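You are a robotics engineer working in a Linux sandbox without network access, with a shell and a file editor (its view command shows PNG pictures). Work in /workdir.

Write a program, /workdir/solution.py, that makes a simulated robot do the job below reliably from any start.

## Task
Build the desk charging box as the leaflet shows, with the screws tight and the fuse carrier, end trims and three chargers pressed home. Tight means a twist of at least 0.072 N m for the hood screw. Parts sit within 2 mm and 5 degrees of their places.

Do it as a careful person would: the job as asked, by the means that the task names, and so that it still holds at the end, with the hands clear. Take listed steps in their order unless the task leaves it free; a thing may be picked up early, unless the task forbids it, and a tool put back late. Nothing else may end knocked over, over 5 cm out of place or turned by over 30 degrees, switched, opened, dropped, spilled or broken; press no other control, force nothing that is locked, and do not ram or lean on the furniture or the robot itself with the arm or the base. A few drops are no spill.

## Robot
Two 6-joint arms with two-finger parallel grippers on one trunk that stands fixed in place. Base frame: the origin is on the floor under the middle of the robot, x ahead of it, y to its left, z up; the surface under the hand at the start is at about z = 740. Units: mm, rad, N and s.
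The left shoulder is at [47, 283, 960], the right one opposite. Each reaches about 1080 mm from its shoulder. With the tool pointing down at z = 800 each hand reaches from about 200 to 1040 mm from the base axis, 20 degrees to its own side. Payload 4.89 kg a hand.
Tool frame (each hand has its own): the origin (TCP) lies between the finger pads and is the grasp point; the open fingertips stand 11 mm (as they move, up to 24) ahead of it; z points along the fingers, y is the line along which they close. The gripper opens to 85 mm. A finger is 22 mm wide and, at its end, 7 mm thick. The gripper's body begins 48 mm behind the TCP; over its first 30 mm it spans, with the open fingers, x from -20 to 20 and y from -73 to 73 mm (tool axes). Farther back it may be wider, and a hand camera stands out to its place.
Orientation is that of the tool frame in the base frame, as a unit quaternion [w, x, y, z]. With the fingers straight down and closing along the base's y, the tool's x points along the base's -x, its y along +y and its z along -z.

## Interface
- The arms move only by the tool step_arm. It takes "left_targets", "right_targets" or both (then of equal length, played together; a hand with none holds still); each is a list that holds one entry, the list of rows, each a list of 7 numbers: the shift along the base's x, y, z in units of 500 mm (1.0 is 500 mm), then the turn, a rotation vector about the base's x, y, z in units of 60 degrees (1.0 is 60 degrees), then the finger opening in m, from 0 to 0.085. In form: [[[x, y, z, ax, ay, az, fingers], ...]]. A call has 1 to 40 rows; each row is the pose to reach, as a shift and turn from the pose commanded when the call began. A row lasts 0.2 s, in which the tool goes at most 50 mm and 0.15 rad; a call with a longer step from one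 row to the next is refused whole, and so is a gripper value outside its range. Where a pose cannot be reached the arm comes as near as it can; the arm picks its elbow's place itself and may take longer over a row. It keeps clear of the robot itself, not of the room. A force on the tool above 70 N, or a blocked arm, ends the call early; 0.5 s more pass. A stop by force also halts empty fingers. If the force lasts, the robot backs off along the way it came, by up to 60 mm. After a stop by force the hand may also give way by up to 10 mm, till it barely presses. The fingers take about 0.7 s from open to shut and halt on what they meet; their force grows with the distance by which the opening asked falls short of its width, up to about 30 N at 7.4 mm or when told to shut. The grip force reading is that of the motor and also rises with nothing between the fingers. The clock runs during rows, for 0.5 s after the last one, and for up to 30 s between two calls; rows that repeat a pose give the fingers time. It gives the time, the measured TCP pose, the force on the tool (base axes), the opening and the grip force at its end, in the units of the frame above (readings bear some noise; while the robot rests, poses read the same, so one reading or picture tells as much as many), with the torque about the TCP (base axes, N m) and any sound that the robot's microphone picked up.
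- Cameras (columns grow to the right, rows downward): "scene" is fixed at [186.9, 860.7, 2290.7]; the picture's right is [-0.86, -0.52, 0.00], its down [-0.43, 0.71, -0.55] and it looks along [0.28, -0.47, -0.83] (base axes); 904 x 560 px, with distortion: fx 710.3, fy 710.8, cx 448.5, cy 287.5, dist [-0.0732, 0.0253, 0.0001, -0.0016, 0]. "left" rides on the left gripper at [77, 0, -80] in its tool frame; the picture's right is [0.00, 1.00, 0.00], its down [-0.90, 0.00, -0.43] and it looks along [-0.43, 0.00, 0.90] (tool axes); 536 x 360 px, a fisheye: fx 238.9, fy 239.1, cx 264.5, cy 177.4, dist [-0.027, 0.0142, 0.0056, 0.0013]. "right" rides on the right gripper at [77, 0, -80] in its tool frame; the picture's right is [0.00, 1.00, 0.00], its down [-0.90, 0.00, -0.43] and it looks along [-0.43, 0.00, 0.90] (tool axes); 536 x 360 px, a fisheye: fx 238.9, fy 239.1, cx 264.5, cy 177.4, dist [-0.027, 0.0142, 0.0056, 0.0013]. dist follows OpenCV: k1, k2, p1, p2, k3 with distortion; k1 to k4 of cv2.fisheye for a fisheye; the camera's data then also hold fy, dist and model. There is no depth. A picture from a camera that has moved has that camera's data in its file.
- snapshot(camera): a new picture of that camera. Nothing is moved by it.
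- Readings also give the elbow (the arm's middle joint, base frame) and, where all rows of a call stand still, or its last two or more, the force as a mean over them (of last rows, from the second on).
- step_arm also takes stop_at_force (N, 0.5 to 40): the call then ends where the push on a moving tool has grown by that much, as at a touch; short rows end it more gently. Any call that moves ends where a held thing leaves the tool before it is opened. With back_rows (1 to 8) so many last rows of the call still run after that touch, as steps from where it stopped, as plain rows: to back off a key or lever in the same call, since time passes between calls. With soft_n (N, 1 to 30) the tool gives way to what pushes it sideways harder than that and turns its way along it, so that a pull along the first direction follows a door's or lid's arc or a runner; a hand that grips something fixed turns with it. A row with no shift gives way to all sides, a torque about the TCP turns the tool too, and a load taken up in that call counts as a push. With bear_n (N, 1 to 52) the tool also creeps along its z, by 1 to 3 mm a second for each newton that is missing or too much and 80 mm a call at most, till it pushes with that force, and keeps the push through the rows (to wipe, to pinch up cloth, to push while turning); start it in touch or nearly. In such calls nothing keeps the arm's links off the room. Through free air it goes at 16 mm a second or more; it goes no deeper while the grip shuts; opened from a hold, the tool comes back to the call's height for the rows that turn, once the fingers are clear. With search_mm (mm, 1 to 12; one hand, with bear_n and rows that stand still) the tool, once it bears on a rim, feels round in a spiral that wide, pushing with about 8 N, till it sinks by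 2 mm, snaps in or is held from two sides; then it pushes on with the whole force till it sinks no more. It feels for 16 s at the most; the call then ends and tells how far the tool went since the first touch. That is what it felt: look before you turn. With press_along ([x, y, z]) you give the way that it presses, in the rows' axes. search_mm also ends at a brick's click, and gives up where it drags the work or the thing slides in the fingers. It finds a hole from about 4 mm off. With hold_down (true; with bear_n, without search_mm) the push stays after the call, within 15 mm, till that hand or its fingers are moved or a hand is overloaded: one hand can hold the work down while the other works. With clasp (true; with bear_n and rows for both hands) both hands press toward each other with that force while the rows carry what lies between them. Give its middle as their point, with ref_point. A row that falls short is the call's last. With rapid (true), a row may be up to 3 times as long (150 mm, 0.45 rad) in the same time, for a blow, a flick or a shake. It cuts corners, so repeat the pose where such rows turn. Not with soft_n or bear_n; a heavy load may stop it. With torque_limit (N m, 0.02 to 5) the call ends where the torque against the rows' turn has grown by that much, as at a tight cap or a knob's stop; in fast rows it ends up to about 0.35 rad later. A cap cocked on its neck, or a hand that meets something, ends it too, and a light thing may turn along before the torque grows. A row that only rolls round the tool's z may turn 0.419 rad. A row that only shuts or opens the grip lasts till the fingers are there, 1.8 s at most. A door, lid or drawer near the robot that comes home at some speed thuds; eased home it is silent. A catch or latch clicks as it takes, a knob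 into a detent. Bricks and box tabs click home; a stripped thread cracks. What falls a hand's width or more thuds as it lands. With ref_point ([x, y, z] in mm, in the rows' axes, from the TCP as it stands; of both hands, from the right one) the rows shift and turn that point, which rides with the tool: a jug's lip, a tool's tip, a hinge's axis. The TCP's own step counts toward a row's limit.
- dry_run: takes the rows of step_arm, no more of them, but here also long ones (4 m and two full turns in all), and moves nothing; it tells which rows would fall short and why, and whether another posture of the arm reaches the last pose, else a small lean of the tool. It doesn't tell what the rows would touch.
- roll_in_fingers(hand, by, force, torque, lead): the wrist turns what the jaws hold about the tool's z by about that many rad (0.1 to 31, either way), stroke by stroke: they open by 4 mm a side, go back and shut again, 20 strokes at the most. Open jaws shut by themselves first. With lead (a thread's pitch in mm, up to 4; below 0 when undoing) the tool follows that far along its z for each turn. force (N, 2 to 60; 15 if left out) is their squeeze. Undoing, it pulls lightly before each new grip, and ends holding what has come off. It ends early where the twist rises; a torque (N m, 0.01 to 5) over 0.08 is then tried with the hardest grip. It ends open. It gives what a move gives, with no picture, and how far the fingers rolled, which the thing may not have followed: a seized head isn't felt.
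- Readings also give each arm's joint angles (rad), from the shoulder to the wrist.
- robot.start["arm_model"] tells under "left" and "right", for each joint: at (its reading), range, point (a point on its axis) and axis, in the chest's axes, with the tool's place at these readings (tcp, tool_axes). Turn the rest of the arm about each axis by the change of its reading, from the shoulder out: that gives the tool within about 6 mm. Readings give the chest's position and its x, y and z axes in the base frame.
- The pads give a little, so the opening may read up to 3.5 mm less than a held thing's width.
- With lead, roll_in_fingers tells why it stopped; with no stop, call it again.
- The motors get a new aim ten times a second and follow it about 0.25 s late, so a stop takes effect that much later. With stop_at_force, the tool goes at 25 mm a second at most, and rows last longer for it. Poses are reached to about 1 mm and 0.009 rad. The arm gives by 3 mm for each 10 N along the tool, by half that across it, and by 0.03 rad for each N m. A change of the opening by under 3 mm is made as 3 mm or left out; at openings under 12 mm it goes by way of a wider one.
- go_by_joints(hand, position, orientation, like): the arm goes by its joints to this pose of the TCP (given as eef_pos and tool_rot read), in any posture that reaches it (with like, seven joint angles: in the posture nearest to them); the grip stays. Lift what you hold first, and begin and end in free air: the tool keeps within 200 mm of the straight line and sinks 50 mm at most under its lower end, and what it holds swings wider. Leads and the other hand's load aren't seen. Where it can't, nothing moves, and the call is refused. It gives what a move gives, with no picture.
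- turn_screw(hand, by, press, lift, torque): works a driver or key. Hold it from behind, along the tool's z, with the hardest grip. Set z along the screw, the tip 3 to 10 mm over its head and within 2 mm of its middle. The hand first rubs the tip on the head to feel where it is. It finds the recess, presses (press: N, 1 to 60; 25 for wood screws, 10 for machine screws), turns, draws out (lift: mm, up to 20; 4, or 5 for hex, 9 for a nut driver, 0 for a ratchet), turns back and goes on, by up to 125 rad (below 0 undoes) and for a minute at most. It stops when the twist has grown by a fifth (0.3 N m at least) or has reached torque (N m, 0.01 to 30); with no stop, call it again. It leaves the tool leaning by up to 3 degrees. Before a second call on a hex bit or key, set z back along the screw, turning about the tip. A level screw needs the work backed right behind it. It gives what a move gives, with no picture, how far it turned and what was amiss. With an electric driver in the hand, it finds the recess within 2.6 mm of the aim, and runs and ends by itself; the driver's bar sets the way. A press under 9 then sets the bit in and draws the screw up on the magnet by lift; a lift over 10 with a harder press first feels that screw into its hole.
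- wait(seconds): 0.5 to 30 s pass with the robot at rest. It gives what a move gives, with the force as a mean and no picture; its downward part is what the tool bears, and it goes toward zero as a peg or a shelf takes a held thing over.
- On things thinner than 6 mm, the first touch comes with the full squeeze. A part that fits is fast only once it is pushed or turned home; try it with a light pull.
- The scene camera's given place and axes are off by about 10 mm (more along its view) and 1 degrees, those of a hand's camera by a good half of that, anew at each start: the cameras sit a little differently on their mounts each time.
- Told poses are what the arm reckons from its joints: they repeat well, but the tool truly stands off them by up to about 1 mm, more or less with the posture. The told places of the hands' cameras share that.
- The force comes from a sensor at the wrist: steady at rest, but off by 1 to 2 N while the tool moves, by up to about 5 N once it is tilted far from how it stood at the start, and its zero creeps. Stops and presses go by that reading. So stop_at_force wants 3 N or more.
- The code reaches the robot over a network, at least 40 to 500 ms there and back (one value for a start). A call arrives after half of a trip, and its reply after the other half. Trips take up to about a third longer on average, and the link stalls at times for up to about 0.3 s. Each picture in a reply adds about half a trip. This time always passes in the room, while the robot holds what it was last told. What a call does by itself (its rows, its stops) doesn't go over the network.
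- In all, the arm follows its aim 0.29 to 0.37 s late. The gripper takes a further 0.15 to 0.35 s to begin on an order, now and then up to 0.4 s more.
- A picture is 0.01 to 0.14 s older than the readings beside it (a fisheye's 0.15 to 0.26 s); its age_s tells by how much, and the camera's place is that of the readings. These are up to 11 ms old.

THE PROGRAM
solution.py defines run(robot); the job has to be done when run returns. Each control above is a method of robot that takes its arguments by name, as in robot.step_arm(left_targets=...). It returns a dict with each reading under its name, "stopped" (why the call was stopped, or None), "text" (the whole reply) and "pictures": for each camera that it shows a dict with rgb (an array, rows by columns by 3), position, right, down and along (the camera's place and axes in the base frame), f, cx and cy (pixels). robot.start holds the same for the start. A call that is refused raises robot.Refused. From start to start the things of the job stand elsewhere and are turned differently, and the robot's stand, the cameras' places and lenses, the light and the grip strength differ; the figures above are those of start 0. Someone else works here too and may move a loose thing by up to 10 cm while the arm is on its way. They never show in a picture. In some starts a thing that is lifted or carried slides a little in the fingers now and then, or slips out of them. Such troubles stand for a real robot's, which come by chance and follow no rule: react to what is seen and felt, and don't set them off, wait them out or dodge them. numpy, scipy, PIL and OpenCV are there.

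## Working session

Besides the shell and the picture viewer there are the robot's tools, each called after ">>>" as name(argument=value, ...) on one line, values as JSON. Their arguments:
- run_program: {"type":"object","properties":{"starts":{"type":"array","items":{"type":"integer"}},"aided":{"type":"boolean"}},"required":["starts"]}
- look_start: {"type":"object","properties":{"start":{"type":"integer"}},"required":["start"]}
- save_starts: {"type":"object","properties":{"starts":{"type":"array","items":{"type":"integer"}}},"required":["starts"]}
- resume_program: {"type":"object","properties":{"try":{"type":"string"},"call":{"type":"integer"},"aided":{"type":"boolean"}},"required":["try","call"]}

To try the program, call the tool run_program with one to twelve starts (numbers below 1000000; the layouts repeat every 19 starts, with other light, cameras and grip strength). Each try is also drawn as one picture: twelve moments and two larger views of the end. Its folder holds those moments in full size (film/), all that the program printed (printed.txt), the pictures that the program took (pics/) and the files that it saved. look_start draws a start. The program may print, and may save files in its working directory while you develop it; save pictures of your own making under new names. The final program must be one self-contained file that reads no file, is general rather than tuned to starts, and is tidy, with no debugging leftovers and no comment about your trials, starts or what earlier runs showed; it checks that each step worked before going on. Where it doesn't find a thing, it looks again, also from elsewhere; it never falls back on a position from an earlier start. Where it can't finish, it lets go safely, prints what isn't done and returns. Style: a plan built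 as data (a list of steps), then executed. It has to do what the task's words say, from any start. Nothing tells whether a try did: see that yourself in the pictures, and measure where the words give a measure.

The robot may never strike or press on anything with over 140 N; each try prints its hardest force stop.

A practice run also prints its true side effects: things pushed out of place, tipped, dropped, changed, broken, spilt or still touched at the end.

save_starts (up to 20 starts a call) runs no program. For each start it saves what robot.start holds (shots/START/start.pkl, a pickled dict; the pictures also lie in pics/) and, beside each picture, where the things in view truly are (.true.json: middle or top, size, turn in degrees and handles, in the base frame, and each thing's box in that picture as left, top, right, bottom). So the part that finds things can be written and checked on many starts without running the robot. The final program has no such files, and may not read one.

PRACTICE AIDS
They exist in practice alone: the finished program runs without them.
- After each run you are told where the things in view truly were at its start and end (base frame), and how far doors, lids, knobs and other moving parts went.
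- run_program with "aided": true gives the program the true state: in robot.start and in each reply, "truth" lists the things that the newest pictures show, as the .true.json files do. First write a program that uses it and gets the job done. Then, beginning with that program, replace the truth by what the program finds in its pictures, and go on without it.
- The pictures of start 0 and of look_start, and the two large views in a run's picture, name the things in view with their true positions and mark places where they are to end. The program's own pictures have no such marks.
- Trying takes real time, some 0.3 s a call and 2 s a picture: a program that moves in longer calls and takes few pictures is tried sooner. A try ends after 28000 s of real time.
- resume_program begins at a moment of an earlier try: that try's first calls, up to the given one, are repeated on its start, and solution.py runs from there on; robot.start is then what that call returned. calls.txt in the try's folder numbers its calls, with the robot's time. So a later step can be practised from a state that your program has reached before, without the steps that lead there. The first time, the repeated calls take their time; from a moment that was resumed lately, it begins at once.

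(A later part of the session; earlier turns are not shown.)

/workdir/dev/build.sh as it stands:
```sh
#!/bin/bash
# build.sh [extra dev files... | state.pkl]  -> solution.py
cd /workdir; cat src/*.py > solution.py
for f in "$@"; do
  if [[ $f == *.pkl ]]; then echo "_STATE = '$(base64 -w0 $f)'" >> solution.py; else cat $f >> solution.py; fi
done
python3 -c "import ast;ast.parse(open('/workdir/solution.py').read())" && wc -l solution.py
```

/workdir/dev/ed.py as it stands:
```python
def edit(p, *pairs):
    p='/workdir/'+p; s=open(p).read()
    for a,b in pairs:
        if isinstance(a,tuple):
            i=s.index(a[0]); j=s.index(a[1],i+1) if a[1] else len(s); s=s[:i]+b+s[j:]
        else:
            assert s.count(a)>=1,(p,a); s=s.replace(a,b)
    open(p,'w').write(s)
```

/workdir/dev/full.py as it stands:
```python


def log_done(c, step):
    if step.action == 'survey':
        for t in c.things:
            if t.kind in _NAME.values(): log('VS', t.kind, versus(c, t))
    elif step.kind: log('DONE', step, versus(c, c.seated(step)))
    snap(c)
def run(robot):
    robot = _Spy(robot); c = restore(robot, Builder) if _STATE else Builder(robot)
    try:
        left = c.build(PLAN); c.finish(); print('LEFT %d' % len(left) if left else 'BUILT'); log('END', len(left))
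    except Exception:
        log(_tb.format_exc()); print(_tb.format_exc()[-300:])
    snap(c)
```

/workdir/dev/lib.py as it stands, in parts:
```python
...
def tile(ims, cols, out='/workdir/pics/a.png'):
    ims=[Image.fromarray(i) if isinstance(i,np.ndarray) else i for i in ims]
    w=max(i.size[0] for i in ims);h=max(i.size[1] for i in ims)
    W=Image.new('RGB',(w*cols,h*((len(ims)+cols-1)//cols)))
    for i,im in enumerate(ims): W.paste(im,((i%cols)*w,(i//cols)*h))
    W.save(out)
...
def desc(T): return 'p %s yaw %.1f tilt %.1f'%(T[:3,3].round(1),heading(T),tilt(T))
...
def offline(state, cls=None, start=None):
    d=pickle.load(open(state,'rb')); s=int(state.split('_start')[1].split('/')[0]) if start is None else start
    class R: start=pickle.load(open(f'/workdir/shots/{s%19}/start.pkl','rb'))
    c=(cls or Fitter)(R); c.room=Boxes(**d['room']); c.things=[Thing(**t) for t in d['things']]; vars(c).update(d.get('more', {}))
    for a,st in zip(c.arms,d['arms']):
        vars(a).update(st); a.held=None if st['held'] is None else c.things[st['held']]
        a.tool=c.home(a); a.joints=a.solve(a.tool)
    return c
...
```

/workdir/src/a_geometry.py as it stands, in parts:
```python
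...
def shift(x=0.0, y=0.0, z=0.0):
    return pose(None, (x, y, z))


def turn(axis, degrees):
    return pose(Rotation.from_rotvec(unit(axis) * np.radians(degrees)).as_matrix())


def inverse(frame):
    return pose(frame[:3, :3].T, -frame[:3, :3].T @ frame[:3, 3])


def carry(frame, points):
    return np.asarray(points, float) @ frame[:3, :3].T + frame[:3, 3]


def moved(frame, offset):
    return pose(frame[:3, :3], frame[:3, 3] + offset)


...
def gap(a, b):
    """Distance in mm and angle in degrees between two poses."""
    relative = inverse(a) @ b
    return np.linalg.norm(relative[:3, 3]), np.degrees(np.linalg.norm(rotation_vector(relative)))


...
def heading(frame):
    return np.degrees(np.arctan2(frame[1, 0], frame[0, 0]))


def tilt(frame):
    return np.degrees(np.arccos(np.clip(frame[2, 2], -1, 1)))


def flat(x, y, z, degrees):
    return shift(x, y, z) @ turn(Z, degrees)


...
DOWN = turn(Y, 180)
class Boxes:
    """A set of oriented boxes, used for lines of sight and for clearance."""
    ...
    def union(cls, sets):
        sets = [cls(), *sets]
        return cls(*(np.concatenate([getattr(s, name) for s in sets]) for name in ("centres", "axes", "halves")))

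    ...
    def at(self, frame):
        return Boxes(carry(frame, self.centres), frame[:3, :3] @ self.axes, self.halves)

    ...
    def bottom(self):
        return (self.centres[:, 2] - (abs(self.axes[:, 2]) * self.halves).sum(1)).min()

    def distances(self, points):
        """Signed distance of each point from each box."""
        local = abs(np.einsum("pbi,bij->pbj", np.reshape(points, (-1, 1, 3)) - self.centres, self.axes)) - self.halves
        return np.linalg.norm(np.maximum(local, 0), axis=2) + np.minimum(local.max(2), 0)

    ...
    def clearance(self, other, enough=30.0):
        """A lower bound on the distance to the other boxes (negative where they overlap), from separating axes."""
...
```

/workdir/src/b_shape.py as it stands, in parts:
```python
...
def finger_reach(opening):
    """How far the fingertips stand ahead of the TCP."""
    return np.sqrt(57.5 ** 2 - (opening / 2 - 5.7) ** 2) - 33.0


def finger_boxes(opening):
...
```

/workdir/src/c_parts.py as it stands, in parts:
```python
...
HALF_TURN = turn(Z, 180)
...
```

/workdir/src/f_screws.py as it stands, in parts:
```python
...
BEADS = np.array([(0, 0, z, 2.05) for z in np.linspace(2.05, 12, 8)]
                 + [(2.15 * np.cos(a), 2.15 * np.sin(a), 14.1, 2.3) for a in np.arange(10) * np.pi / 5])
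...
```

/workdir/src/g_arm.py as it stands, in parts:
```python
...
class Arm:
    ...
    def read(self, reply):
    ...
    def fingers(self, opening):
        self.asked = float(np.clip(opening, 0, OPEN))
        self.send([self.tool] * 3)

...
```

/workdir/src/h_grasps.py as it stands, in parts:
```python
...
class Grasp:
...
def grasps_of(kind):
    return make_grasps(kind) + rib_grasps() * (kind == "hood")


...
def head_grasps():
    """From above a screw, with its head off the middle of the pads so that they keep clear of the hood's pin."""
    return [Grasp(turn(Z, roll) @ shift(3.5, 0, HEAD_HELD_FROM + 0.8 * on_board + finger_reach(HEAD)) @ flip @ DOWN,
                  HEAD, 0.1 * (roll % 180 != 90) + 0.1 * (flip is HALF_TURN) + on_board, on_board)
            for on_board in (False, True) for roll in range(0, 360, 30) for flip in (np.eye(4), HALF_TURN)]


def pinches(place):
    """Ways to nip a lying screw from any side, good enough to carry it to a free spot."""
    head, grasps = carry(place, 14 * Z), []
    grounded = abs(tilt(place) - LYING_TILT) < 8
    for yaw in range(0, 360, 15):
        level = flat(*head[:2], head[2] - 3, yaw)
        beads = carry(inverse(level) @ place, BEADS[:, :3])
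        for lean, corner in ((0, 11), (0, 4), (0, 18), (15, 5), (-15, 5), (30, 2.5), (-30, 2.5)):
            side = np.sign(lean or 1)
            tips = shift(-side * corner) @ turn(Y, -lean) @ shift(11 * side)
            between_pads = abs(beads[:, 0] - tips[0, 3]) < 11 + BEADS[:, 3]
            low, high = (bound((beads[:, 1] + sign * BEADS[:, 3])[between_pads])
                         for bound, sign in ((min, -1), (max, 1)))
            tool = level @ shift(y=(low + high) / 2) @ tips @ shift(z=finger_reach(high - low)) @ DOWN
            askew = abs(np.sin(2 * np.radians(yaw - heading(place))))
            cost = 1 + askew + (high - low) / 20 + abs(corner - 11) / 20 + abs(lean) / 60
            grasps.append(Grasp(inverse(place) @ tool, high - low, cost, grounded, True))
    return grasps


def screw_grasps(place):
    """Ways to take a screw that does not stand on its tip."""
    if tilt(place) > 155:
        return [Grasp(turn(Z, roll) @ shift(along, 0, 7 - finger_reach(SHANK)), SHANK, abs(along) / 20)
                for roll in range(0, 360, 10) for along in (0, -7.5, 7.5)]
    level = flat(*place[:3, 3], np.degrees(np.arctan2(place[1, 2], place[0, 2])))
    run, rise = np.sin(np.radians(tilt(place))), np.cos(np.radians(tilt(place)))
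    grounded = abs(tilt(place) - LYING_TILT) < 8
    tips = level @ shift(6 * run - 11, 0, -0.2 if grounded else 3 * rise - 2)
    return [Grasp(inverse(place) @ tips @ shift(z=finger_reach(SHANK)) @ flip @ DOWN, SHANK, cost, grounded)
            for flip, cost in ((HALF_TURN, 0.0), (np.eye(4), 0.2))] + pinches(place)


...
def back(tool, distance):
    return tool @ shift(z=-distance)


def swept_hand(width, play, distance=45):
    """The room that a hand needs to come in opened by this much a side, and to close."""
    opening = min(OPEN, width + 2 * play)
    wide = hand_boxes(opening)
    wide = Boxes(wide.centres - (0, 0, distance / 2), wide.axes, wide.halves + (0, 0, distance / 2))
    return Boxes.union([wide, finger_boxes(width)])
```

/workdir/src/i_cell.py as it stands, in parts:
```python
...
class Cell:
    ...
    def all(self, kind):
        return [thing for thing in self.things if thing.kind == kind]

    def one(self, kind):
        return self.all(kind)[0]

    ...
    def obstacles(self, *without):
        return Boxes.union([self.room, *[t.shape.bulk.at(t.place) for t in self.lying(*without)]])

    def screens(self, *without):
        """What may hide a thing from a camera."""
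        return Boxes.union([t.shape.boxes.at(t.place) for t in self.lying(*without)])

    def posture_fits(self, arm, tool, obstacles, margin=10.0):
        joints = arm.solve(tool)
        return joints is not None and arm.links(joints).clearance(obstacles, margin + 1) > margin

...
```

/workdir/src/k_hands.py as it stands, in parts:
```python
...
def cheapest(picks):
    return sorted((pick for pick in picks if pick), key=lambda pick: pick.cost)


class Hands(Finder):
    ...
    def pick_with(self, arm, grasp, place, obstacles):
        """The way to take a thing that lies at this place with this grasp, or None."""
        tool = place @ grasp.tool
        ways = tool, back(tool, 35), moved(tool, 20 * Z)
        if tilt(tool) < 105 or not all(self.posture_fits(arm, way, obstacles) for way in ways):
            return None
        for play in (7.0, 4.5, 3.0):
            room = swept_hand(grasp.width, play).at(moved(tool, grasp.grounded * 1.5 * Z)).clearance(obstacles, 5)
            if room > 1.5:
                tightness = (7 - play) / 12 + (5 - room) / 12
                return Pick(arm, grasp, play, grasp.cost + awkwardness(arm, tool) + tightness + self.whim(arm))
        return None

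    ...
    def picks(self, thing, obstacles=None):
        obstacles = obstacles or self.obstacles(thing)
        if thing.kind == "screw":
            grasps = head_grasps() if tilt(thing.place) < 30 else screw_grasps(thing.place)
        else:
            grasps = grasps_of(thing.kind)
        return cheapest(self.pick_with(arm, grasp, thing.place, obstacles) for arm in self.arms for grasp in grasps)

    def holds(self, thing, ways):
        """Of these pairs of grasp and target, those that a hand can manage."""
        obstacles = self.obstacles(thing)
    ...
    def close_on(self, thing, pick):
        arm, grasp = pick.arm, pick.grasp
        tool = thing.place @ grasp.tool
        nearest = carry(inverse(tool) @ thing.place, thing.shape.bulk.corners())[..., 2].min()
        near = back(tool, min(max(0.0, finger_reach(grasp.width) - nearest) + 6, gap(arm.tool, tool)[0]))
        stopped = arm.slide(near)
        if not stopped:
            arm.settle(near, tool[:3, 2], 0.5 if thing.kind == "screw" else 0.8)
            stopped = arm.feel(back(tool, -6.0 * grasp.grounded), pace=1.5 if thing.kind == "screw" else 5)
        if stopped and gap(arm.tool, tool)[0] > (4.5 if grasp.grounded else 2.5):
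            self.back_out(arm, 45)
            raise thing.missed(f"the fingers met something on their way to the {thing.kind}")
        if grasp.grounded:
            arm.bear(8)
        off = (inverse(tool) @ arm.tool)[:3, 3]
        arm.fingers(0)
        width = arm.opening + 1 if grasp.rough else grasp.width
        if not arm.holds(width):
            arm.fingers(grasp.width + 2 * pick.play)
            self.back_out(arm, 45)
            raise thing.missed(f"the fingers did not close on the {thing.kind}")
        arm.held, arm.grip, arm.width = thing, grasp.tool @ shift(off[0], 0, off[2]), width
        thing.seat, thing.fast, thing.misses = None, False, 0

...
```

```bash
cd /workdir && nproc && cat > dev/mc_lean.py <<'E'
import sys
exec(open('/workdir/dev/lib.py').read())
log=lambda *a: None
c=offline(sys.argv[1], Builder)
screw=[t for t in c.all('screw') if t.seat is None][0]
obs=c.obstacles(screw); rng=np.random.default_rng(int(sys.argv[2]))
solid=Boxes.union([c.room, c.screens(screw)])
def pen(P): return (solid.distances(carry(P,BEADS[:,:3])).min(1)-BEADS[:,3]).min()
def drop(P):
    lo=0
    while pen(moved(P,-(lo+0.25)*Z))>0: lo+=max(0.25,pen(moved(P,-lo*Z))*0.9)
    return moved(P,-lo*Z)
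def rest(xy,yaw):
    best=None
    for sl in np.arange(20,150,4):
        P=drop(flat(*xy,830,yaw)@turn(Y,sl)@shift(z=-11)); h=carry(P,11*Z)[2]
        if best is None or h<best[0]: best=h,P
    return best[1]
tray,foot=c.one('tray').place,c.one('foot').place
spots={'rack':lambda: carry(tray,(rng.choice([-86,-62])+rng.uniform(-10,10),rng.uniform(-40,100),0)),
       'edge':lambda: carry(tray,(-99+rng.uniform(-10,10),rng.uniform(-100,100),0)),
       'foot':lambda: carry(foot,(rng.choice([-160,178])+rng.uniform(-25,25),rng.choice([-1,1])*rng.uniform(25,48),0)),
       'hood':lambda: carry(foot,(rng.choice([-160,178])+rng.uniform(-25,25),rng.uniform(-25,25),0))}
for name,f in spots.items():
    bad=[];n=25
    for k in range(n):
        P=rest(f()[:2],rng.uniform(0,360)); screw.place=moved(P,rng.normal(0,0.4,3)); t=time.time()
        picks=c.picks(screw)
        if not picks:
            ref=foot if name in('foot','hood') else tray; L=inverse(ref)@P
            bad.append('%s t%.0f az%.0f'%(carry(L,14*Z).round(1),tilt(P),np.degrees(np.arctan2(L[1,2],L[0,2]))))
    print(name,len(bad),'/',n,'%.1fs'%(time.time()-t),*bad,sep='\n   ',flush=True)
E
timeout 560 python3 dev/mc_lean.py runs/035_start81/state_0461.pkl 0
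```

```text
2
rack
   6
   /
   25
   0.7s
   [-55.5  35.3  15.9] t136 az-24
   [-58.4  35.6  22.5] t48 az112
   [-62.    4.1  24.1] t36 az-146
   [-55.9  58.9  15.5] t148 az-25
   [-57.1  75.5  16.5] t80 az173
   [-58.5  20.7  21.5] t100 az-25
edge
   8
   /
   25
   0.7s
   [-87.4  14.4  23.6] t40 az2
   [-103.6  -64.3    7.5] t136 az-118
   [-93.7  26.9  16. ] t136 az179
   [-97.4  -8.   16.3] t120 az-177
   [-106.6   61.7    4. ] t148 az176
   [-91.8  -6.5  16.5] t80 az-67
   [-105.    38.1    4.5] t80 az-65
   [-110.2   41.4    4. ] t132 az-155
foot
   16
   /
   25
   0.9s
   [-153.    43.1    4.7] t80 az28
   [-138.6  -37.5   10.4] t48 az7
   [190.3  37.6  10.9] t44 az-46
   [200.4  30.4   4.7] t80 az140
   [196.6 -31.8  11.7] t40 az-137
   [-179.    38.2    9.6] t52 az-4
   [-145.3   34.4   11.6] t40 az-136
   [179.1  42.9   4.6] t80 az-153
   [182.3  42.3   4.5] t80 az-12
   [-146.4   41.5    4.1] t132 az76
   [-145.8   37.2   10.5] t88 az30
   [161.4 -37.8   4.5] t80 az118
   [164.3 -43.4   4.4] t120 az-129
   [-154.   -34.6   12.4] t80 az-14
   [160.5 -41.5   4.7] t80 az146
   [-168.8   42.6    4.4] t120 az128
hood
   3
   /
   25
   0.6s
   [-171.2    8.5   51. ] t52 az22
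   [-149.3   -4.5   51.1] t124 az-24
   [200.2  13.3   4.8] t148 az26
```

```bash
cd /workdir && cat > /tmp/dbg.py <<'E'
exec(open('/workdir/dev/lib.py').read())
c=offline('runs/035_start81/state_0461.pkl', Builder)
screw=[t for t in c.all('screw') if t.seat is None][0]
foot=c.one('foot').place; print(desc(foot))
for t in c.things: print(t.kind, desc(t.place), t.seat is not None) if t.kind in('screw','tray','module board','bar board','hood') else None
obs=c.obstacles(screw)
for h,az in (((179.1,42.9,4.6),-153),((160.5,-41.5,4.7),146),((-153,43.1,4.7),28)):
    P=foot@flat(*h,az)@turn(Y,80)@shift(z=-14); screw.place=P
    out=[]
    for g in pinches(P):
        tool=P@g.tool
        room=swept_hand(g.width,3).at(moved(tool,g.grounded*1.5*Z)).clearance(obs,5)
        out.append((round(room,2),round(g.width,1),round(tilt(tool)),[all(c.posture_fits(a,w,obs) for w in (tool,back(tool,35),moved(tool,20*Z))) for a in c.arms], round(finger_boxes(g.width).at(tool).bottom(),1)))
    print(h,sorted(out,reverse=True)[:6], len(c.picks(screw)))
E
python3 /tmp/dbg.py; sed -n 95,184p src/a_geometry.py
```

```text
p [526.7  98.7 739.9] yaw 72.8 tilt 0.0
hood p [529.5 107.6 747.9] yaw 72.8 tilt 0.0 True
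screw p [ 590.3 -214.2  752. ] yaw -9.7 tilt 0.0 False
screw p [ 590.3 -248.5  752. ] yaw -86.7 tilt 0.0 False
screw p [ 590.  -180.3  752. ] yaw -143.3 tilt 0.0 False
screw p [ 551.9 -386.2  742. ] yaw 39.2 tilt 78.0 False
module board p [699.4 428.6 740. ] yaw 0.2 tilt 0.0 False
bar board p [778.4  84.3 740. ] yaw 0.0 tilt 0.0 False
tray p [ 664.2 -260.6  740. ] yaw 0.1 tilt 0.0 False
(179.1, 42.9, 4.6) [(np.float64(0.63), np.float64(16.1), 180, [True, True], np.float64(741.5)), (np.float64(0.63), np.float64(16.1), 180, [True, True], np.float64(741.5)), (np.float64(-1.64), np.float64(14.9), 180, [True, True], np.float64(741.5)), (np.float64(-1.64), np.float64(14.9), 180, [True, True], np.float64(741.5)), (np.float64(-2.8), np.float64(16.1), 165, [True, True], np.float64(741.5)), (np.float64(-2.8), np.float64(16.1), 165, [True, True], np.float64(741.5))] 0
(160.5, -41.5, 4.7) [(np.float64(-1.13), np.float64(15.2), 180, [True, True], np.float64(741.6)), (np.float64(-1.13), np.float64(15.2), 180, [True, True], np.float64(741.6)), (np.float64(-4.43), np.float64(16.3), 180, [True, True], np.float64(741.6)), (np.float64(-4.43), np.float64(16.3), 180, [True, True], np.float64(741.6)), (np.float64(-4.52), np.float64(15.2), 165, [True, True], np.float64(741.6)), (np.float64(-4.52), np.float64(15.2), 165, [True, True], np.float64(741.6))] 0
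(-153, 43.1, 4.7) [(np.float64(0.87), np.float64(16.0), 180, [True, True], np.float64(741.6)), (np.float64(0.87), np.float64(16.0), 180, [True, True], np.float64(741.6)), (np.float64(-2.89), np.float64(16.0), 165, [True, True], np.float64(741.6)), (np.float64(-2.89), np.float64(16.0), 165, [True, True], np.float64(741.6)), (np.float64(-2.91), np.float64(12.6), 180, [True, True], np.float64(741.6)), (np.float64(-2.91), np.float64(12.6), 180, [False, True], np.float64(741.6))] 0

def flat(x, y, z, degrees):
    return shift(x, y, z) @ turn(Z, degrees)


def grid(*axes):
    return np.stack(np.meshgrid(*axes, indexing="ij"), -1)


DOWN = turn(Y, 180)


class Boxes:
    """A set of oriented boxes, used for lines of sight and for clearance."""

    def __init__(self, centres=(), axes=(), halves=()):
        self.centres = np.reshape(centres, (-1, 3)).astype(float)
        self.axes = np.reshape(axes, (-1, 3, 3)).astype(float)
        self.halves = np.reshape(halves, (-1, 3)).astype(float)

    @classmethod
    def spanning(cls, spans):
        spans = np.array([span[:6] for span in spans], float).reshape(-1, 3, 2)
        return cls(spans.mean(2), np.tile(np.eye(3), (len(spans), 1, 1)), abs(spans[..., 1] - spans[..., 0]) / 2)

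    @classmethod
    def union(cls, sets):
        sets = [cls(), *sets]
        return cls(*(np.concatenate([getattr(s, name) for s in sets]) for name in ("centres", "axes", "halves")))

    def __len__(self):
        return len(self.centres)

    def at(self, frame):
        return Boxes(carry(frame, self.centres), frame[:3, :3] @ self.axes, self.halves)

    def grown(self, margin):
        return Boxes(self.centres, self.axes, self.halves + margin)

    def only(self, chosen):
        return Boxes(self.centres[chosen], self.axes[chosen], self.halves[chosen])

    def corners(self):
        signs = np.array(list(itertools.product((-1, 1), repeat=3)))
        return self.centres[:, None] + np.einsum("bij,bkj->bki", self.axes, signs * self.halves[:, None])

    def bottom(self):
        return (self.centres[:, 2] - (abs(self.axes[:, 2]) * self.halves).sum(1)).min()

    def distances(self, points):
        """Signed distance of each point from each box."""
        local = abs(np.einsum("pbi,bij->pbj", np.reshape(points, (-1, 1, 3)) - self.centres, self.axes)) - self.halves
        return np.linalg.norm(np.maximum(local, 0), axis=2) + np.minimum(local.max(2), 0)

    def hide(self, eye, points):
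        """Tells for each point whether a box lies between it and the eye."""
        hidden = np.zeros(len(points), bool)
        if not len(self) or not len(points):
            return hidden
        rays = (points - eye).astype(np.float32)
        directions = unit(rays)
        toward = self.centres - eye
        reach, radius = np.linalg.norm(toward, axis=1), np.linalg.norm(self.halves, axis=1)
        grazing = np.where(reach > radius, np.sqrt(np.maximum(reach ** 2 - radius ** 2, 0)), -np.inf)
        ray, box = np.nonzero(directions @ toward.T >= grazing)
        start = -np.einsum("bi,bij->bj", toward, self.axes)[box]
        step = np.einsum("ni,nij->nj", rays[ray], self.axes[box])
        step = 1 / np.where(abs(step) < 1e-9, 1e-9, step)
        middle, width = -start * step, self.halves[box] * abs(step)
        enter, leave = (middle - width).max(1), (middle + width).min(1)
        hidden[ray[(enter < leave) & (enter < 1) & (leave > 0)]] = True
        return hidden

    def clearance(self, other, enough=30.0):
        """A lower bound on the distance to the other boxes (negative where they overlap), from separating axes."""
        if not len(self) or not len(other):
            return enough
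        near = other.distances(self.centres) - np.linalg.norm(self.halves, axis=1)[:, None] < enough
        i, j = np.nonzero(near)
        if not len(i):
            return enough
        a, b = self.axes[i].transpose(0, 2, 1), other.axes[j].transpose(0, 2, 1)
        crossed = np.cross(a[:, :, None], b[:, None]).reshape(-1, 9, 3)
        length = np.linalg.norm(crossed, axis=2, keepdims=True)
        crossed = np.where(length > 0.05, crossed / np.maximum(length, 0.05), a[:, :1])
        normals = np.concatenate([a, b, crossed], 1)
        apart = abs(normals @ (other.centres[j] - self.centres[i])[..., None])
        apart -= abs(normals @ self.axes[i]) @ self.halves[i][..., None]
        apart -= abs(normals @ other.axes[j]) @ other.halves[j][..., None]
        return min(enough, apart[..., 0].max(1).min())
```

```bash
cd /workdir && cp -r src /tmp/src_v1 && python3 - <<'E'
exec(open('/workdir/dev/ed.py').read())
s=open('src/h_grasps.py').read()
a=s.index('def pinches(place):'); b=s.index('def screw_grasps(place):')
s=s[:a]+'''def pinches(place):
    """Ways to nip a screw's head from any side, good enough to carry it to a free spot."""
    head, grasps = carry(place, 14 * Z), []
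    for yaw, lean, aside in itertools.product(range(0, 360, 5), (0, 10, -10, 25, -25), (0, 5, -5, 8.5, -8.5)):
        tips = flat(*head, yaw) @ turn(Y, lean) @ shift(aside, 0, -1.2)
        beads = carry(inverse(tips) @ place, BEADS[:, :3])
        between_pads = abs(beads[:, 0]) < 11 + BEADS[:, 3]
        low, high = (bound((beads[:, 1] + sign * BEADS[:, 3])[between_pads]) for bound, sign in ((min, -1), (max, 1)))
        tool = tips @ shift(0, (low + high) / 2, finger_reach(high - low)) @ DOWN
        askew = abs(np.sin(2 * np.radians(yaw - heading(place))))
        cost = askew + (high - low) / 20 + abs(aside) / 20 + abs(lean) / 60
        grasps.append(Grasp(inverse(place) @ tool, high - low, cost, grounded=True, rough=True))
    return grasps


'''+s[b:]
s=s.replace("for flip, cost in ((HALF_TURN, 0.0), (np.eye(4), 0.2))] + pinches(place)","for flip, cost in ((HALF_TURN, 0.0), (np.eye(4), 0.2))]")
s=s.replace('''    """Ways to take a screw that does not stand on its tip."""
''','''    """Ways to take a screw so that it stays as it is between the fingers."""
    if tilt(place) < 30:
        return head_grasps()
''')
open('src/h_grasps.py','w').write(s)
edit('src/k_hands.py',('''        obstacles = obstacles or self.obstacles(thing)
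        if thing.kind == "screw":
            grasps = head_grasps() if tilt(thing.place) < 30 else screw_grasps(thing.place)
        else:
            grasps = grasps_of(thing.kind)
        return cheapest(self.pick_with(arm, grasp, thing.place, obstacles) for arm in self.arms for grasp in grasps)
''','''        obstacles = obstacles or self.obstacles(thing)

        def usable(grasps):
            return cheapest(self.pick_with(arm, grasp, thing.place, obstacles) for arm in self.arms for grasp in grasps)

        if thing.kind == "screw":
            return usable(screw_grasps(thing.place)) or usable(pinches(thing.place))
        return usable(grasps_of(thing.kind))
'''),
('''        if stopped and gap(arm.tool, tool)[0] > (4.5 if grasp.grounded else 2.5):
''','''        if stopped and -(inverse(tool) @ arm.tool)[2, 3] > (4.5 if grasp.grounded else 2.5):
'''))
E
sed -i "s/print(name,len(bad),'\/',n,'%.1fs'%(time.time()-t),\*bad,/print('%s %d\/%d %.1fs'%(name,len(bad),n,time.time()-t),*bad,/" dev/mc_lean.py
timeout 560 python3 dev/mc_lean.py runs/035_start81/state_0461.pkl 0
```

```text
rack 0/25 7.1s
edge 0/25 5.2s
foot 3/25 9.0s
   [-146.4   41.5    4.1] t132 az76
   [161.4 -37.8   4.5] t80 az118
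   [160.5 -41.5   4.7] t80 az146
```

```bash
cd /workdir && python3 - <<'E'
exec(open('/workdir/dev/ed.py').read())
edit('src/h_grasps.py',("(0, 5, -5, 8.5, -8.5)):","(0, 6.5, -6.5, 9, -9)):"))
edit('src/k_hands.py',("            if room > 1.5:\n                tightness","            if room > 1.5 - 0.15 * self.troubles * grasp.rough:\n                tightness"))
E
sed -i 's/^obs=c.obstacles(screw);/c.troubles=int(sys.argv[3]); obs=c.obstacles(screw);/' dev/mc_lean.py
(timeout 560 python3 dev/mc_lean.py runs/035_start81/state_0461.pkl 0 1 > /tmp/m1.txt &  timeout 560 python3 dev/mc_lean.py runs/035_start84/$(ls runs/035_start84 | grep state_ | sed -n 16p) 1 5 > /tmp/m2.txt; wait); cat /tmp/m1.txt /tmp/m2.txt
```

```text
rack 0/25 8.0s
edge 0/25 5.6s
foot 1/25 9.5s
   [-146.4   41.5    4.1] t132 az76
rack 0/25 8.5s
edge 0/25 8.6s
foot 1/25 0.0s
   [-180.2   26.2   12.6] t80 az0
hood 0/25 0.0s
```

```bash
cd /workdir && dev/build.sh dev/hooks.py dev/full.py
```

```text
2973 solution.py
```

>>> run_program(starts=[99,107,108,109,110,111,112,113])

```text
start 99: the program ran to its end; ended at 2157 s after 991 calls; force stops 0; side effects: none; picture: runs/038_start99/film.png
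truly, at the start (base frame, mm): charging box foot middle [597.0, -97.0, 762.0], turned -116.0 degrees; green busbar middle [787.0, -72.0, 767.0], turned -92.0 degrees; brown busbar middle [823.0, -73.0, 771.0], turned -92.0 degrees; blue busbar middle [859.0, -75.0, 771.0], turned -92.0 degrees; fuse block middle [665.0, 319.0, 765.0], turned -31.0 degrees; switch module middle [799.0, 303.0, 774.0], turned -54.0 degrees; socket module middle [920.0, 349.0, 772.0], turned 28.0 degrees; socket module middle [893.0, 281.0, 772.0], turned -90.0 degrees; socket module middle [892.0, 171.0, 766.0], turned -179.0 degrees; usb module middle [763.0, 213.0, 772.0], turned 140.0 degrees; window hood middle [923.0, -77.0, 775.0], turned -92.0 degrees; fuse carrier middle [655.0, 139.0, 746.0], turned 10.0 degrees; hood screw middle [690.0, -330.0, 760.0], turned -90.0 degrees; hood screw middle [653.0, -388.0, 743.0], turned 105.0 degrees; hood screw middle [690.0, -398.0, 760.0], turned -90.0 degrees; hood screw middle [689.0, -464.0, 755.0], turned -101.0 degrees
truly, at the end (base frame, mm): charging box foot middle [598.0, -99.0, 762.0], turned -116.0 degrees; switch module middle [628.0, -36.0, 770.0], turned -116.0 degrees; socket module middle [606.0, -82.0, 768.0], turned -116.0 degrees; socket module middle [584.0, -129.0, 768.0], turned -116.0 degrees; socket module middle [561.0, -176.0, 768.0], turned -116.0 degrees; usb module middle [538.0, -224.0, 768.0], turned 64.0 degrees; window hood middle [594.0, -107.0, 771.0], turned -116.0 degrees; fuse carrier middle [649.0, 8.0, 776.0], turned -116.0 degrees; hood screw middle [681.0, 39.0, 783.0], turned 173.0 degrees; hood screw middle [534.0, -266.0, 783.0], turned -162.0 degrees; hood screw middle [654.0, 52.0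, 783.0], turned -52.0 degrees; hood screw middle [507.0, -253.0, 783.0], turned -68.0 degrees; end trim middle [521.0, -259.0, 793.0], turned 64.0 degrees; end trim middle [668.0, 45.0, 793.0], turned 64.0 degrees; cube charger middle [561.0, -176.0, 793.0], turned -116.0 degrees; cube charger middle [584.0, -129.0, 793.0], turned -116.0 degrees
fit green bar: the green bar left the fingers
fit socket: the socket left the fingers
fit socket: the socket does not sit in its seat
BUILT

start 107: the program ran to its end; ended at 713 s after 279 calls; force stops 0; side effects: none; picture: runs/038_start107/film.png
truly, at the start (base frame, mm): charging box foot middle [556.0, -12.0, 762.0], turned 76.0 degrees; green busbar middle [697.0, -15.0, 767.0], turned -90.0 degrees; brown busbar middle [733.0, -15.0, 771.0], turned -90.0 degrees; blue busbar middle [769.0, -15.0, 771.0], turned -90.0 degrees; fuse block middle [575.0, 418.0, 765.0], turned 2.0 degrees; switch module middle [678.0, 399.0, 774.0], turned 83.0 degrees; socket module middle [796.0, 404.0, 772.0], turned -59.0 degrees; socket module middle [721.0, 276.0, 772.0], turned -15.0 degrees; socket module middle [782.0, 249.0, 772.0], turned -95.0 degrees; usb module middle [643.0, 244.0, 772.0], turned 17.0 degrees; window hood middle [833.0, -15.0, 775.0], turned -90.0 degrees; fuse carrier middle [557.0, 245.0, 758.0], turned -116.0 degrees; hood screw middle [772.0, -240.0, 743.0], turned 153.0 degrees; hood screw middle [619.0, -276.0, 756.0], turned 72.0 degrees; end trim middle [658.0, -276.0, 758.0], turned 157.0 degrees; end trim middle [647.0, -395.0, 758.0], turned 0.0 degrees
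truly, at the end (base frame, mm): charging box foot middle [556.0, -12.0, 762.0], turned 76.0 degrees; green busbar middle [564.0, 21.0, 753.0], turned -104.0 degrees; brown busbar middle [576.0, 18.0, 757.0], turned -104.0 degrees; blue busbar middle [659.0, 17.0, 742.0], turned -95.0 degrees; fuse block middle [575.0, 418.0, 765.0], turned 2.0 degrees; switch module middle [678.0, 399.0, 774.0], turned 83.0 degrees; socket module middle [796.0, 404.0, 772.0], turned -59.0 degrees; socket module middle [721.0, 276.0, 772.0], turned -15.0 degrees; socket module middle [782.0, 249.0, 772.0], turned -95.0 degrees; usb module middle [643.0, 244.0, 772.0], turned 17.0 degrees; window hood middle [833.0, -15.0, 775.0], turned -90.0 degrees; fuse carrier middle [557.0, 245.0, 758.0], turned -116.0 degrees; hood screw middle [772.0, -240.0, 743.0], turned 153.0 degrees; hood screw middle [619.0, -276.0, 756.0], turned 72.0 degrees; hood screw middle [590.0, -348.0, 760.0], turned -90.0 degrees; end trim middle [658.0, -276.0, 758.0], turned 157.0 degrees
fit blue bar: the blue bar left the fingers
fit blue bar: the fingers do not get at the blue bar
fit blue bar: the fingers do not get at the blue bar
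fit blue bar: the fingers do not get at the blue bar
fit blue bar: the fingers do not get at the blue bar
fit blue bar: the fingers do not get at the blue bar
fit blue bar: the fingers do not get at the blue bar
fit blue bar: the fingers do not get at the blue bar
fit blue bar: the fingers do not get at the blue bar
fit blue bar: the fingers do not get at the blue bar
LEFT 29

start 108: the program ran to its end; ended at 2079 s after 965 calls; force stops 0; side effects: none; picture: runs/038_start108/film.png
truly, at the start (base frame, mm): charging box foot middle [590.0, -44.0, 762.0], turned 99.0 degrees; green busbar middle [797.0, -65.0, 767.0], turned -90.0 degrees; brown busbar middle [833.0, -65.0, 771.0], turned -90.0 degrees; blue busbar middle [869.0, -65.0, 771.0], turned -90.0 degrees; fuse block middle [654.0, 304.0, 761.0], turned -173.0 degrees; switch module middle [866.0, 268.0, 774.0], turned -18.0 degrees; socket module middle [706.0, 390.0, 766.0], turned -128.0 degrees; socket module middle [792.0, 260.0, 772.0], turned 125.0 degrees; socket module middle [900.0, 185.0, 772.0], turned -61.0 degrees; usb module middle [746.0, 98.0, 760.0], turned 91.0 degrees; window hood middle [933.0, -65.0, 775.0], turned -90.0 degrees; fuse carrier middle [691.0, 156.0, 746.0], turned 38.0 degrees; hood screw middle [690.0, -364.0, 760.0], turned -90.0 degrees; hood screw middle [690.0, -398.0, 760.0], turned -90.0 degrees; end trim middle [744.0, -338.0, 758.0], turned -97.0 degrees; end trim middle [747.0, -445.0, 758.0], turned 0.0 degrees
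truly, at the end (base frame, mm): charging box foot middle [590.0, -45.0, 762.0], turned 98.0 degrees; switch module middle [599.0, -114.0, 770.0], turned -82.0 degrees; socket module middle [579.0, 40.0, 768.0], turned 98.0 degrees; socket module middle [593.0, -62.0, 768.0], turned 98.0 degrees; socket module middle [586.0, -10.0, 768.0], turned 98.0 degrees; usb module middle [571.0, 92.0, 768.0], turned 98.0 degrees; window hood middle [589.0, -36.0, 771.0], turned 98.0 degrees; fuse carrier middle [606.0, -162.0, 776.0], turned -82.0 degrees; end trim middle [611.0, -203.0, 793.0], turned -82.0 degrees; end trim middle [566.0, 132.0, 793.0], turned 98.0 degrees; cube charger middle [586.0, -10.0, 793.0], turned 98.0 degrees; cube charger middle [579.0, 40.0, 793.0], turned 98.0 degrees; cube charger middle [593.0, -62.0, 793.0], turned 98.0 degrees
start screw: the screw left the fingers
fit charger: the charger left the fingers
BUILT

start 109: the program ran to its end; ended at 1982 s after 911 calls; force stops 0; side effects: none; picture: runs/038_start109/film.png
truly, at the start (base frame, mm): charging box foot middle [659.0, 15.0, 762.0], turned -89.0 degrees; green busbar middle [747.0, 35.0, 767.0], turned -90.0 degrees; brown busbar middle [783.0, 35.0, 771.0], turned -90.0 degrees; blue busbar middle [819.0, 35.0, 771.0], turned -90.0 degrees; fuse block middle [743.0, 437.0, 765.0], turned -108.0 degrees; switch module middle [805.0, 348.0, 774.0], turned -160.0 degrees; socket module middle [900.0, 455.0, 766.0], turned 153.0 degrees; socket module middle [881.0, 375.0, 772.0], turned 3.0 degrees; socket module middle [848.0, 250.0, 769.0], turned 75.0 degrees; usb module middle [713.0, 294.0, 772.0], turned -147.0 degrees; window hood middle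 [883.0, 35.0, 775.0], turned -90.0 degrees; fuse carrier middle [720.0, 351.0, 758.0], turned -38.0 degrees; hood screw middle [640.0, -230.0, 760.0], turned -90.0 degrees; hood screw middle [737.0, -263.0, 756.0], turned 97.0 degrees; hood screw middle [640.0, -298.0, 760.0], turned -90.0 degrees; hood screw middle [639.0, -386.0, 756.0], turned -6.0 degrees
truly, at the end (base frame, mm): charging box foot middle [660.0, 13.0, 762.0], turned -88.0 degrees; fuse block middle [657.0, 132.0, 761.0], turned 91.0 degrees; switch module middle [658.0, 83.0, 770.0], turned 92.0 degrees; socket module middle [661.0, -20.0, 768.0], turned -88.0 degrees; socket module middle [660.0, 32.0, 768.0], turned -88.0 degrees; usb module middle [664.0, -125.0, 768.0], turned 92.0 degrees; window hood middle [660.0, 4.0, 771.0], turned -88.0 degrees; fuse carrier middle [657.0, 132.0, 776.0], turned -89.0 degrees; end trim middle [655.0, 173.0, 793.0], turned -88.0 degrees; end trim middle [665.0, -165.0, 793.0], turned 92.0 degrees; cube charger middle [661.0, -20.0, 793.0], turned -88.0 degrees; cube charger middle [662.0, -72.0, 793.0], turned -88.0 degrees; cube charger middle [660.0, 32.0, 793.0], turned -88.0 degrees
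BUILT

start 110: the program ran to its end; ended at 1958 s after 915 calls; force stops 0; side effects: none; picture: runs/038_start110/film.png
truly, at the start (base frame, mm): charging box foot middle [549.0, -78.0, 762.0], turned -45.0 degrees; green busbar middle [747.0, -115.0, 767.0], turned -90.0 degrees; brown busbar middle [783.0, -115.0, 771.0], turned -90.0 degrees; blue busbar middle [819.0, -115.0, 771.0], turned -90.0 degrees; fuse block middle [585.0, 275.0, 759.0], turned 9.0 degrees; switch module middle [734.0, 316.0, 774.0], turned 105.0 degrees; socket module middle [847.0, 280.0, 772.0], turned -94.0 degrees; socket module middle [842.0, 216.0, 772.0], turned -94.0 degrees; socket module middle [676.0, 256.0, 772.0], turned -7.0 degrees; usb module middle [746.0, 152.0, 772.0], turned 66.0 degrees; window hood middle [883.0, -115.0, 775.0], turned -90.0 degrees; fuse carrier middle [616.0, 186.0, 758.0], turned 177.0 degrees; end trim middle [697.0, -400.0, 758.0], turned 0.0 degrees; end trim middle [697.0, -495.0, 758.0], turned 0.0 degrees; cube charger middle [777.0, -392.0, 778.0], turned -90.0 degrees; cube charger middle [777.0, -460.0, 778.0], turned -90.0 degrees
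truly, at the end (base frame, mm): charging box foot middle [550.0, -80.0, 762.0], turned -45.0 degrees; switch module middle [500.0, -31.0, 770.0], turned 135.0 degrees; socket module middle [611.0, -141.0, 768.0], turned -45.0 degrees; socket module middle [575.0, -104.0, 768.0], turned -45.0 degrees; socket module middle [538.0, -67.0, 768.0], turned -45.0 degrees; usb module middle [647.0, -178.0, 768.0], turned -45.0 degrees; window hood middle [556.0, -87.0, 771.0], turned -45.0 degrees; fuse carrier middle [467.0, 4.0, 776.0], turned -45.0 degrees; hood screw middle [665.0, -217.0, 783.0], turned -41.0 degrees; hood screw middle [686.0, -196.0, 783.0], turned -169.0 degrees; end trim middle [675.0, -207.0, 793.0], turned 135.0 degrees; end trim middle [437.0, 33.0, 793.0], turned 135.0 degrees; cube charger middle [611.0, -141.0, 793.0], turned -45.0 degrees; cube charger middle [575.0, -104.0, 793.0], turned -45.0 degrees; cube charger middle [538.0, -67.0, 793.0], turned -45.0 degrees
fit fuse carrier: the fuse carrier has slid far in the fingers
fit switch: the switch does not show where it was
BUILT

start 111: the program ran to its end; ended at 3814 s after 1813 calls; force stops 0; side effects: none; picture: runs/038_start111/film.png
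truly, at the start (base frame, mm): charging box foot middle [627.0, 120.0, 762.0], turned -110.0 degrees; green busbar middle [791.0, 76.0, 767.0], turned -89.0 degrees; brown busbar middle [827.0, 76.0, 771.0], turned -89.0 degrees; blue busbar middle [863.0, 77.0, 771.0], turned -89.0 degrees; fuse block middle [691.0, 547.0, 760.0], turned -53.0 degrees; switch module middle [807.0, 592.0, 766.0], turned 100.0 degrees; socket module middle [895.0, 495.0, 772.0], turned -90.0 degrees; socket module middle [830.0, 452.0, 772.0], turned -179.0 degrees; socket module middle [895.0, 365.0, 772.0], turned -90.0 degrees; usb module middle [795.0, 380.0, 772.0], turned -90.0 degrees; window hood middle [927.0, 78.0, 775.0], turned -89.0 degrees; fuse carrier middle [677.0, 371.0, 758.0], turned -154.0 degrees; hood screw middle [832.0, -145.0, 748.0], turned 53.0 degrees; end trim middle [747.0, -200.0, 758.0], turned 0.0 degrees; end trim middle [747.0, -295.0, 758.0], turned 0.0 degrees; cube charger middle [827.0, -192.0, 778.0], turned -90.0 degrees
truly, at the end (base frame, mm): charging box foot middle [628.0, 121.0, 762.0], turned -110.0 degrees; switch module middle [653.0, 187.0, 770.0], turned 70.0 degrees; socket module middle [617.0, 90.0, 768.0], turned -110.0 degrees; socket module middle [635.0, 138.0, 768.0], turned -110.0 degrees; socket module middle [599.0, 40.0, 768.0], turned -110.0 degrees; usb module middle [581.0, -9.0, 768.0], turned 70.0 degrees; window hood middle [625.0, 113.0, 771.0], turned -110.0 degrees; fuse carrier middle [669.0, 232.0, 776.0], turned 70.0 degrees; end trim middle [567.0, -46.0, 793.0], turned -110.0 degrees; end trim middle [683.0, 272.0, 793.0], turned 70.0 degrees; cube charger middle [599.0, 40.0, 793.0], turned -110.0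 degrees; cube charger middle [635.0, 138.0, 793.0], turned -110.0 degrees; cube charger middle [617.0, 90.0, 793.0], turned -110.0 degrees
start screw: the screw does not show where it was
start screw: the fingers met something on their way to the screw
start screw: not found: screw
start screw: the fingers do not get at the screw
start screw: the screw left the fingers
start screw: the fingers do not get at the screw
start screw: the screw left the fingers
fit charger: the charger does not show where it was
BUILT

start 112: the program ran to its end; ended at 2079 s after 984 calls; force stops 0; side effects: none; picture: runs/038_start112/film.png
truly, at the start (base frame, mm): charging box foot middle [678.0, 42.0, 762.0], turned -75.0 degrees; green busbar middle [797.0, 35.0, 767.0], turned -90.0 degrees; brown busbar middle [833.0, 35.0, 771.0], turned -90.0 degrees; blue busbar middle [869.0, 35.0, 771.0], turned -90.0 degrees; fuse block middle [900.0, 348.0, 765.0], turned 50.0 degrees; switch module middle [813.0, 400.0, 774.0], turned 46.0 degrees; socket module middle [848.0, 483.0, 766.0], turned 18.0 degrees; socket module middle [728.0, 513.0, 762.0], turned 95.0 degrees; socket module middle [939.0, 488.0, 766.0], turned 128.0 degrees; usb module middle [751.0, 297.0, 772.0], turned 93.0 degrees; window hood middle [935.0, 93.0, 775.0], turned 92.0 degrees; fuse carrier middle [690.0, 353.0, 758.0], turned -45.0 degrees; hood screw middle [784.0, -260.0, 756.0], turned 148.0 degrees; hood screw middle [690.0, -264.0, 760.0], turned -90.0 degrees; hood screw middle [753.0, -298.0, 756.0], turned 165.0 degrees; hood screw middle [692.0, -400.0, 756.0], turned -54.0 degrees
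truly, at the end (base frame, mm): charging box foot middle [679.0, 41.0, 762.0], turned -76.0 degrees; switch module middle [662.0, 108.0, 770.0], turned -76.0 degrees; socket module middle [701.0, -41.0, 768.0], turned -76.0 degrees; socket module middle [688.0, 9.0, 768.0], turned -76.0 degrees; usb module middle [714.0, -93.0, 768.0], turned 104.0 degrees; window hood middle [682.0, 32.0, 771.0], turned -76.0 degrees; fuse carrier middle [651.0, 156.0, 776.0], turned 105.0 degrees; end trim middle [723.0, -132.0, 793.0], turned -76.0 degrees; end trim middle [640.0, 196.0, 793.0], turned 104.0 degrees; cube charger middle [688.0, 9.0, 793.0], turned -76.0 degrees; cube charger middle [701.0, -41.0, 793.0], turned -76.0 degrees; cube charger middle [675.0, 58.0, 793.0], turned -76.0 degrees
BUILT

start 113: the program ran to its end; ended at 2243 s after 1002 calls; force stops 0; side effects: none; picture: runs/038_start113/film.png
truly, at the start (base frame, mm): charging box foot middle [591.0, -36.0, 762.0], turned -95.0 degrees; green busbar middle [793.0, -5.0, 767.0], turned -90.0 degrees; brown busbar middle [829.0, -5.0, 771.0], turned -90.0 degrees; blue busbar middle [865.0, -5.0, 771.0], turned -90.0 degrees; fuse block middle [707.0, 442.0, 761.0], turned 114.0 degrees; switch module middle [792.0, 317.0, 774.0], turned -37.0 degrees; socket module middle [947.0, 359.0, 766.0], turned -121.0 degrees; socket module middle [666.0, 322.0, 766.0], turned 72.0 degrees; socket module middle [921.0, 270.0, 772.0], turned 1.0 degrees; usb module middle [702.0, 236.0, 772.0], turned -84.0 degrees; window hood middle [929.0, -4.0, 775.0], turned -90.0 degrees; fuse carrier middle [796.0, 225.0, 753.0], turned -88.0 degrees; hood screw middle [565.0, -265.0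, 743.0], turned 79.0 degrees; hood screw middle [690.0, -348.0, 760.0], turned -90.0 degrees; hood screw middle [667.0, -473.0, 743.0], turned -48.0 degrees; end trim middle [731.0, -279.0, 758.0], turned -177.0 degrees
truly, at the end (base frame, mm): charging box foot middle [591.0, -35.0, 762.0], turned -95.0 degrees; switch module middle [598.0, 34.0, 770.0], turned -96.0 degrees; socket module middle [584.0, -121.0, 768.0], turned -95.0 degrees; socket module middle [589.0, -69.0, 768.0], turned -96.0 degrees; socket module middle [593.0, -17.0, 768.0], turned -95.0 degrees; usb module middle [578.0, -173.0, 768.0], turned -95.0 degrees; window hood middle [590.0, -44.0, 771.0], turned -95.0 degrees; fuse carrier middle [603.0, 82.0, 776.0], turned -95.0 degrees; end trim middle [575.0, -213.0, 793.0], turned -95.0 degrees; end trim middle [606.0, 124.0, 793.0], turned 85.0 degrees; cube charger middle [584.0, -121.0, 793.0], turned -96.0 degrees; cube charger middle [589.0, -69.0, 793.0], turned -96.0 degrees; cube charger middle [593.0, -17.0, 793.0], turned -95.0 degrees
fit green bar: the green bar left the fingers
tighten screw: the screw did not come tight
BUILT
```

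```bash
cd /workdir && cat dev/lg.sh dev/steps.sh dev/show.py; grep -v "step_arm\|settle\|  wait" runs/038_start107/log.txt | sed -n '/STEP fit blue/,$p' | cut -c1-170 | head -60
```

```text
#!/bin/bash
f=$(ls -d /workdir/runs/$1* | head -1)/log.txt
grep -v "^\[[0-9]* [0-9]*s\]     \(step_arm\|picture\|wait\|settle\)" $f | cut -c1-${2:-200}
#!/bin/bash
# steps.sh RUN [from-pattern] : one line per step
/workdir/dev/lg.sh $1 130 | grep -v "blob\|small \|large \|VS \|snap \|  firm\|  mate" | cut -d']' -f2- | paste -sd'|' | sed 's/| STEP/\nSTEP/g; s/  */ /g; s/-0\. /0 /g; s/-0\.\]/0]/g; s/\[ /[/g'
"""show.py RUN kind half n n n ... : zooms with the believed pose drawn (held one, else nearest to the eye)"""
exec(open('/workdir/dev/lib.py').read())
import sys
run,kind,half=sys.argv[1],sys.argv[2],float(sys.argv[3]); s=SHAPES[kind]; ims=[]
for n in map(int,sys.argv[4:]):
    v=load_view(run,n)
    C=[p for k,p in v.d['held'] if k==kind] or [p for k,p in v.d['things'] if k==kind]
    T=min(C,key=lambda p:np.linalg.norm(v.project(carry(p,s.middle))-(268,150)))
    O=Boxes.union([SHAPES[k].boxes.at(p) for k,p in v.d['things'] if p is not T and np.linalg.norm(p-T)>.01])
    z=Zoom(v,carry(T,s.middle),half,size=320,gamma=.7)
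    if kind=='screw': draw_screw(z,T).text('%d %s'%(n,v.d['hand']))
    else: z.shape(s,T,O).text('%d %s e%.2f c%.2f'%(n,v.d['hand'],edge_support(s,T,[v],O)[0],colour_support(s,T,[v],O)))
    ims.append(z.im)
tile(ims,min(len(ims),5 if len(ims)>8 else 4))
[191 662s] STEP fit blue bar (34, 12.5, 8.0) 0
[193 666s]     picture 66 left
[197 672s]     picture 67 right
[197 672s] examine blue bar 0.55 [769.5 -15.  762. ] y89.9 t0.0
[197 672s] take blue bar right 5.0 [ 0.   0.  36.4] y180.0 t180.0 7.0
[199 675s]     picture 68 right
[199 675s]   confirm 0.56 [ 0.    0.25 -0.  ] [ 0.  -0.   0.2]
[204 679s]     picture 69 right
[205 681s] TROUBLE fit blue bar the blue bar left the fingers
[205 681s] STEP fit blue bar (34, 12.5, 8.0) 1
[206 681s] searching blue bar
[208 683s]     picture 70 right
[211 687s]     picture 71 right
[213 689s]     picture 72 right
[213 692s] large blue bar 0.31 [636.9  10.7 762. ] y84.2 t0.0
[213 694s] large blue bar 0.39 [646.8  15.2 752. ] y83.7 t0.0
[213 697s] large blue bar 0.40 [646.9  15.1 752. ] y83.8 t0.0
[213 699s] large blue bar 0.42 [632.7  22.1 764.5] y84.6 t90.0
[213 701s] large blue bar 0.42 [649.9  22.7 754.5] y84.5 t90.0
[213 703s] large blue bar 0.83 [649.7  18.3 742.5] y84.6 t90.0
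[215 708s]     picture 73 right
[219 714s]     picture 74 left
[219 714s] examine blue bar 0.58 [649.8  19.  742.5] y84.8 t90.0
[219 715s] TROUBLE fit blue bar the fingers do not get at the blue bar
[219 715s] STEP fit blue bar (34, 12.5, 8.0) 2
[222 718s]     picture 75 left
[224 720s]     picture 76 left
[224 720s] examine blue bar 0.63 [649.4  18.3 742.5] y84.6 t90.0
[224 721s] TROUBLE fit blue bar the fingers do not get at the blue bar
[224 721s] STEP fit blue bar (34, 12.5, 8.0) 3
[227 724s]     picture 77 left
[230 728s]     picture 78 left
[230 728s] examine blue bar 0.60 [649.8  19.  742.5] y84.8 t90.0
[230 729s] TROUBLE fit blue bar the fingers do not get at the blue bar
[230 729s] STEP fit blue bar (34, 12.5, 8.0) 4
[231 730s] searching blue bar
[233 731s]     picture 79 left
[236 735s]     picture 80 left
[238 737s]     picture 81 left
[238 739s] large blue bar 0.23 [668.9  12.3 762. ] y84.7 t0.0
[238 741s] large blue bar 0.23 [668.9  12.3 762. ] y84.7 t0.0
[238 744s] large blue bar 0.23 [666.9  22.7 740. ] y84.0 t0.0
[238 746s] large blue bar 0.25 [660.9  37.3 764.5] y85.9 t90.0
[238 748s] large blue bar 0.36 [651.4  23.8 754.5] y84.4 t90.0
[238 749s] large blue bar 0.76 [649.6  17.9 742.5] y84.5 t90.0
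[240 755s]     picture 82 left
[243 759s]     picture 83 left
[243 759s] examine blue bar 0.62 [650.3  18.8 742.5] y84.7 t90.0
[243 761s] TROUBLE fit blue bar the fingers do not get at the blue bar
[243 761s] STEP fit blue bar (34, 12.5, 8.0) 5
[246 765s]     picture 84 left
[248 767s]     picture 85 left
[248 767s] examine blue bar 0.74 [649.5  18.6 742.5] y84.8 t90.0
[248 767s] TROUBLE fit blue bar the fingers do not get at the blue bar
[248 767s] STEP fit blue bar (34, 12.5, 8.0) 6
[251 771s]     picture 86 left
[254 776s]     picture 87 left
[254 776s] examine blue bar 0.61 [649.9  18.7 742.5] y84.8 t90.0
[254 776s] TROUBLE fit blue bar the fingers do not get at the blue bar
[254 776s] STEP fit blue bar (34, 12.5, 8.0) 7
```

```bash
cd /workdir && f=$(ls runs/038_start107/pics/*_left.png runs/038_start107/pics/*_right.png | sort -t/ -k4 -n | tail -4); python3 - $f <<'E'
import sys
exec(open('/workdir/dev/lib.py').read())
tile([Image.open(f).convert('RGB') for f in sys.argv[1:]],2)
E
```

```text
(no output)
```

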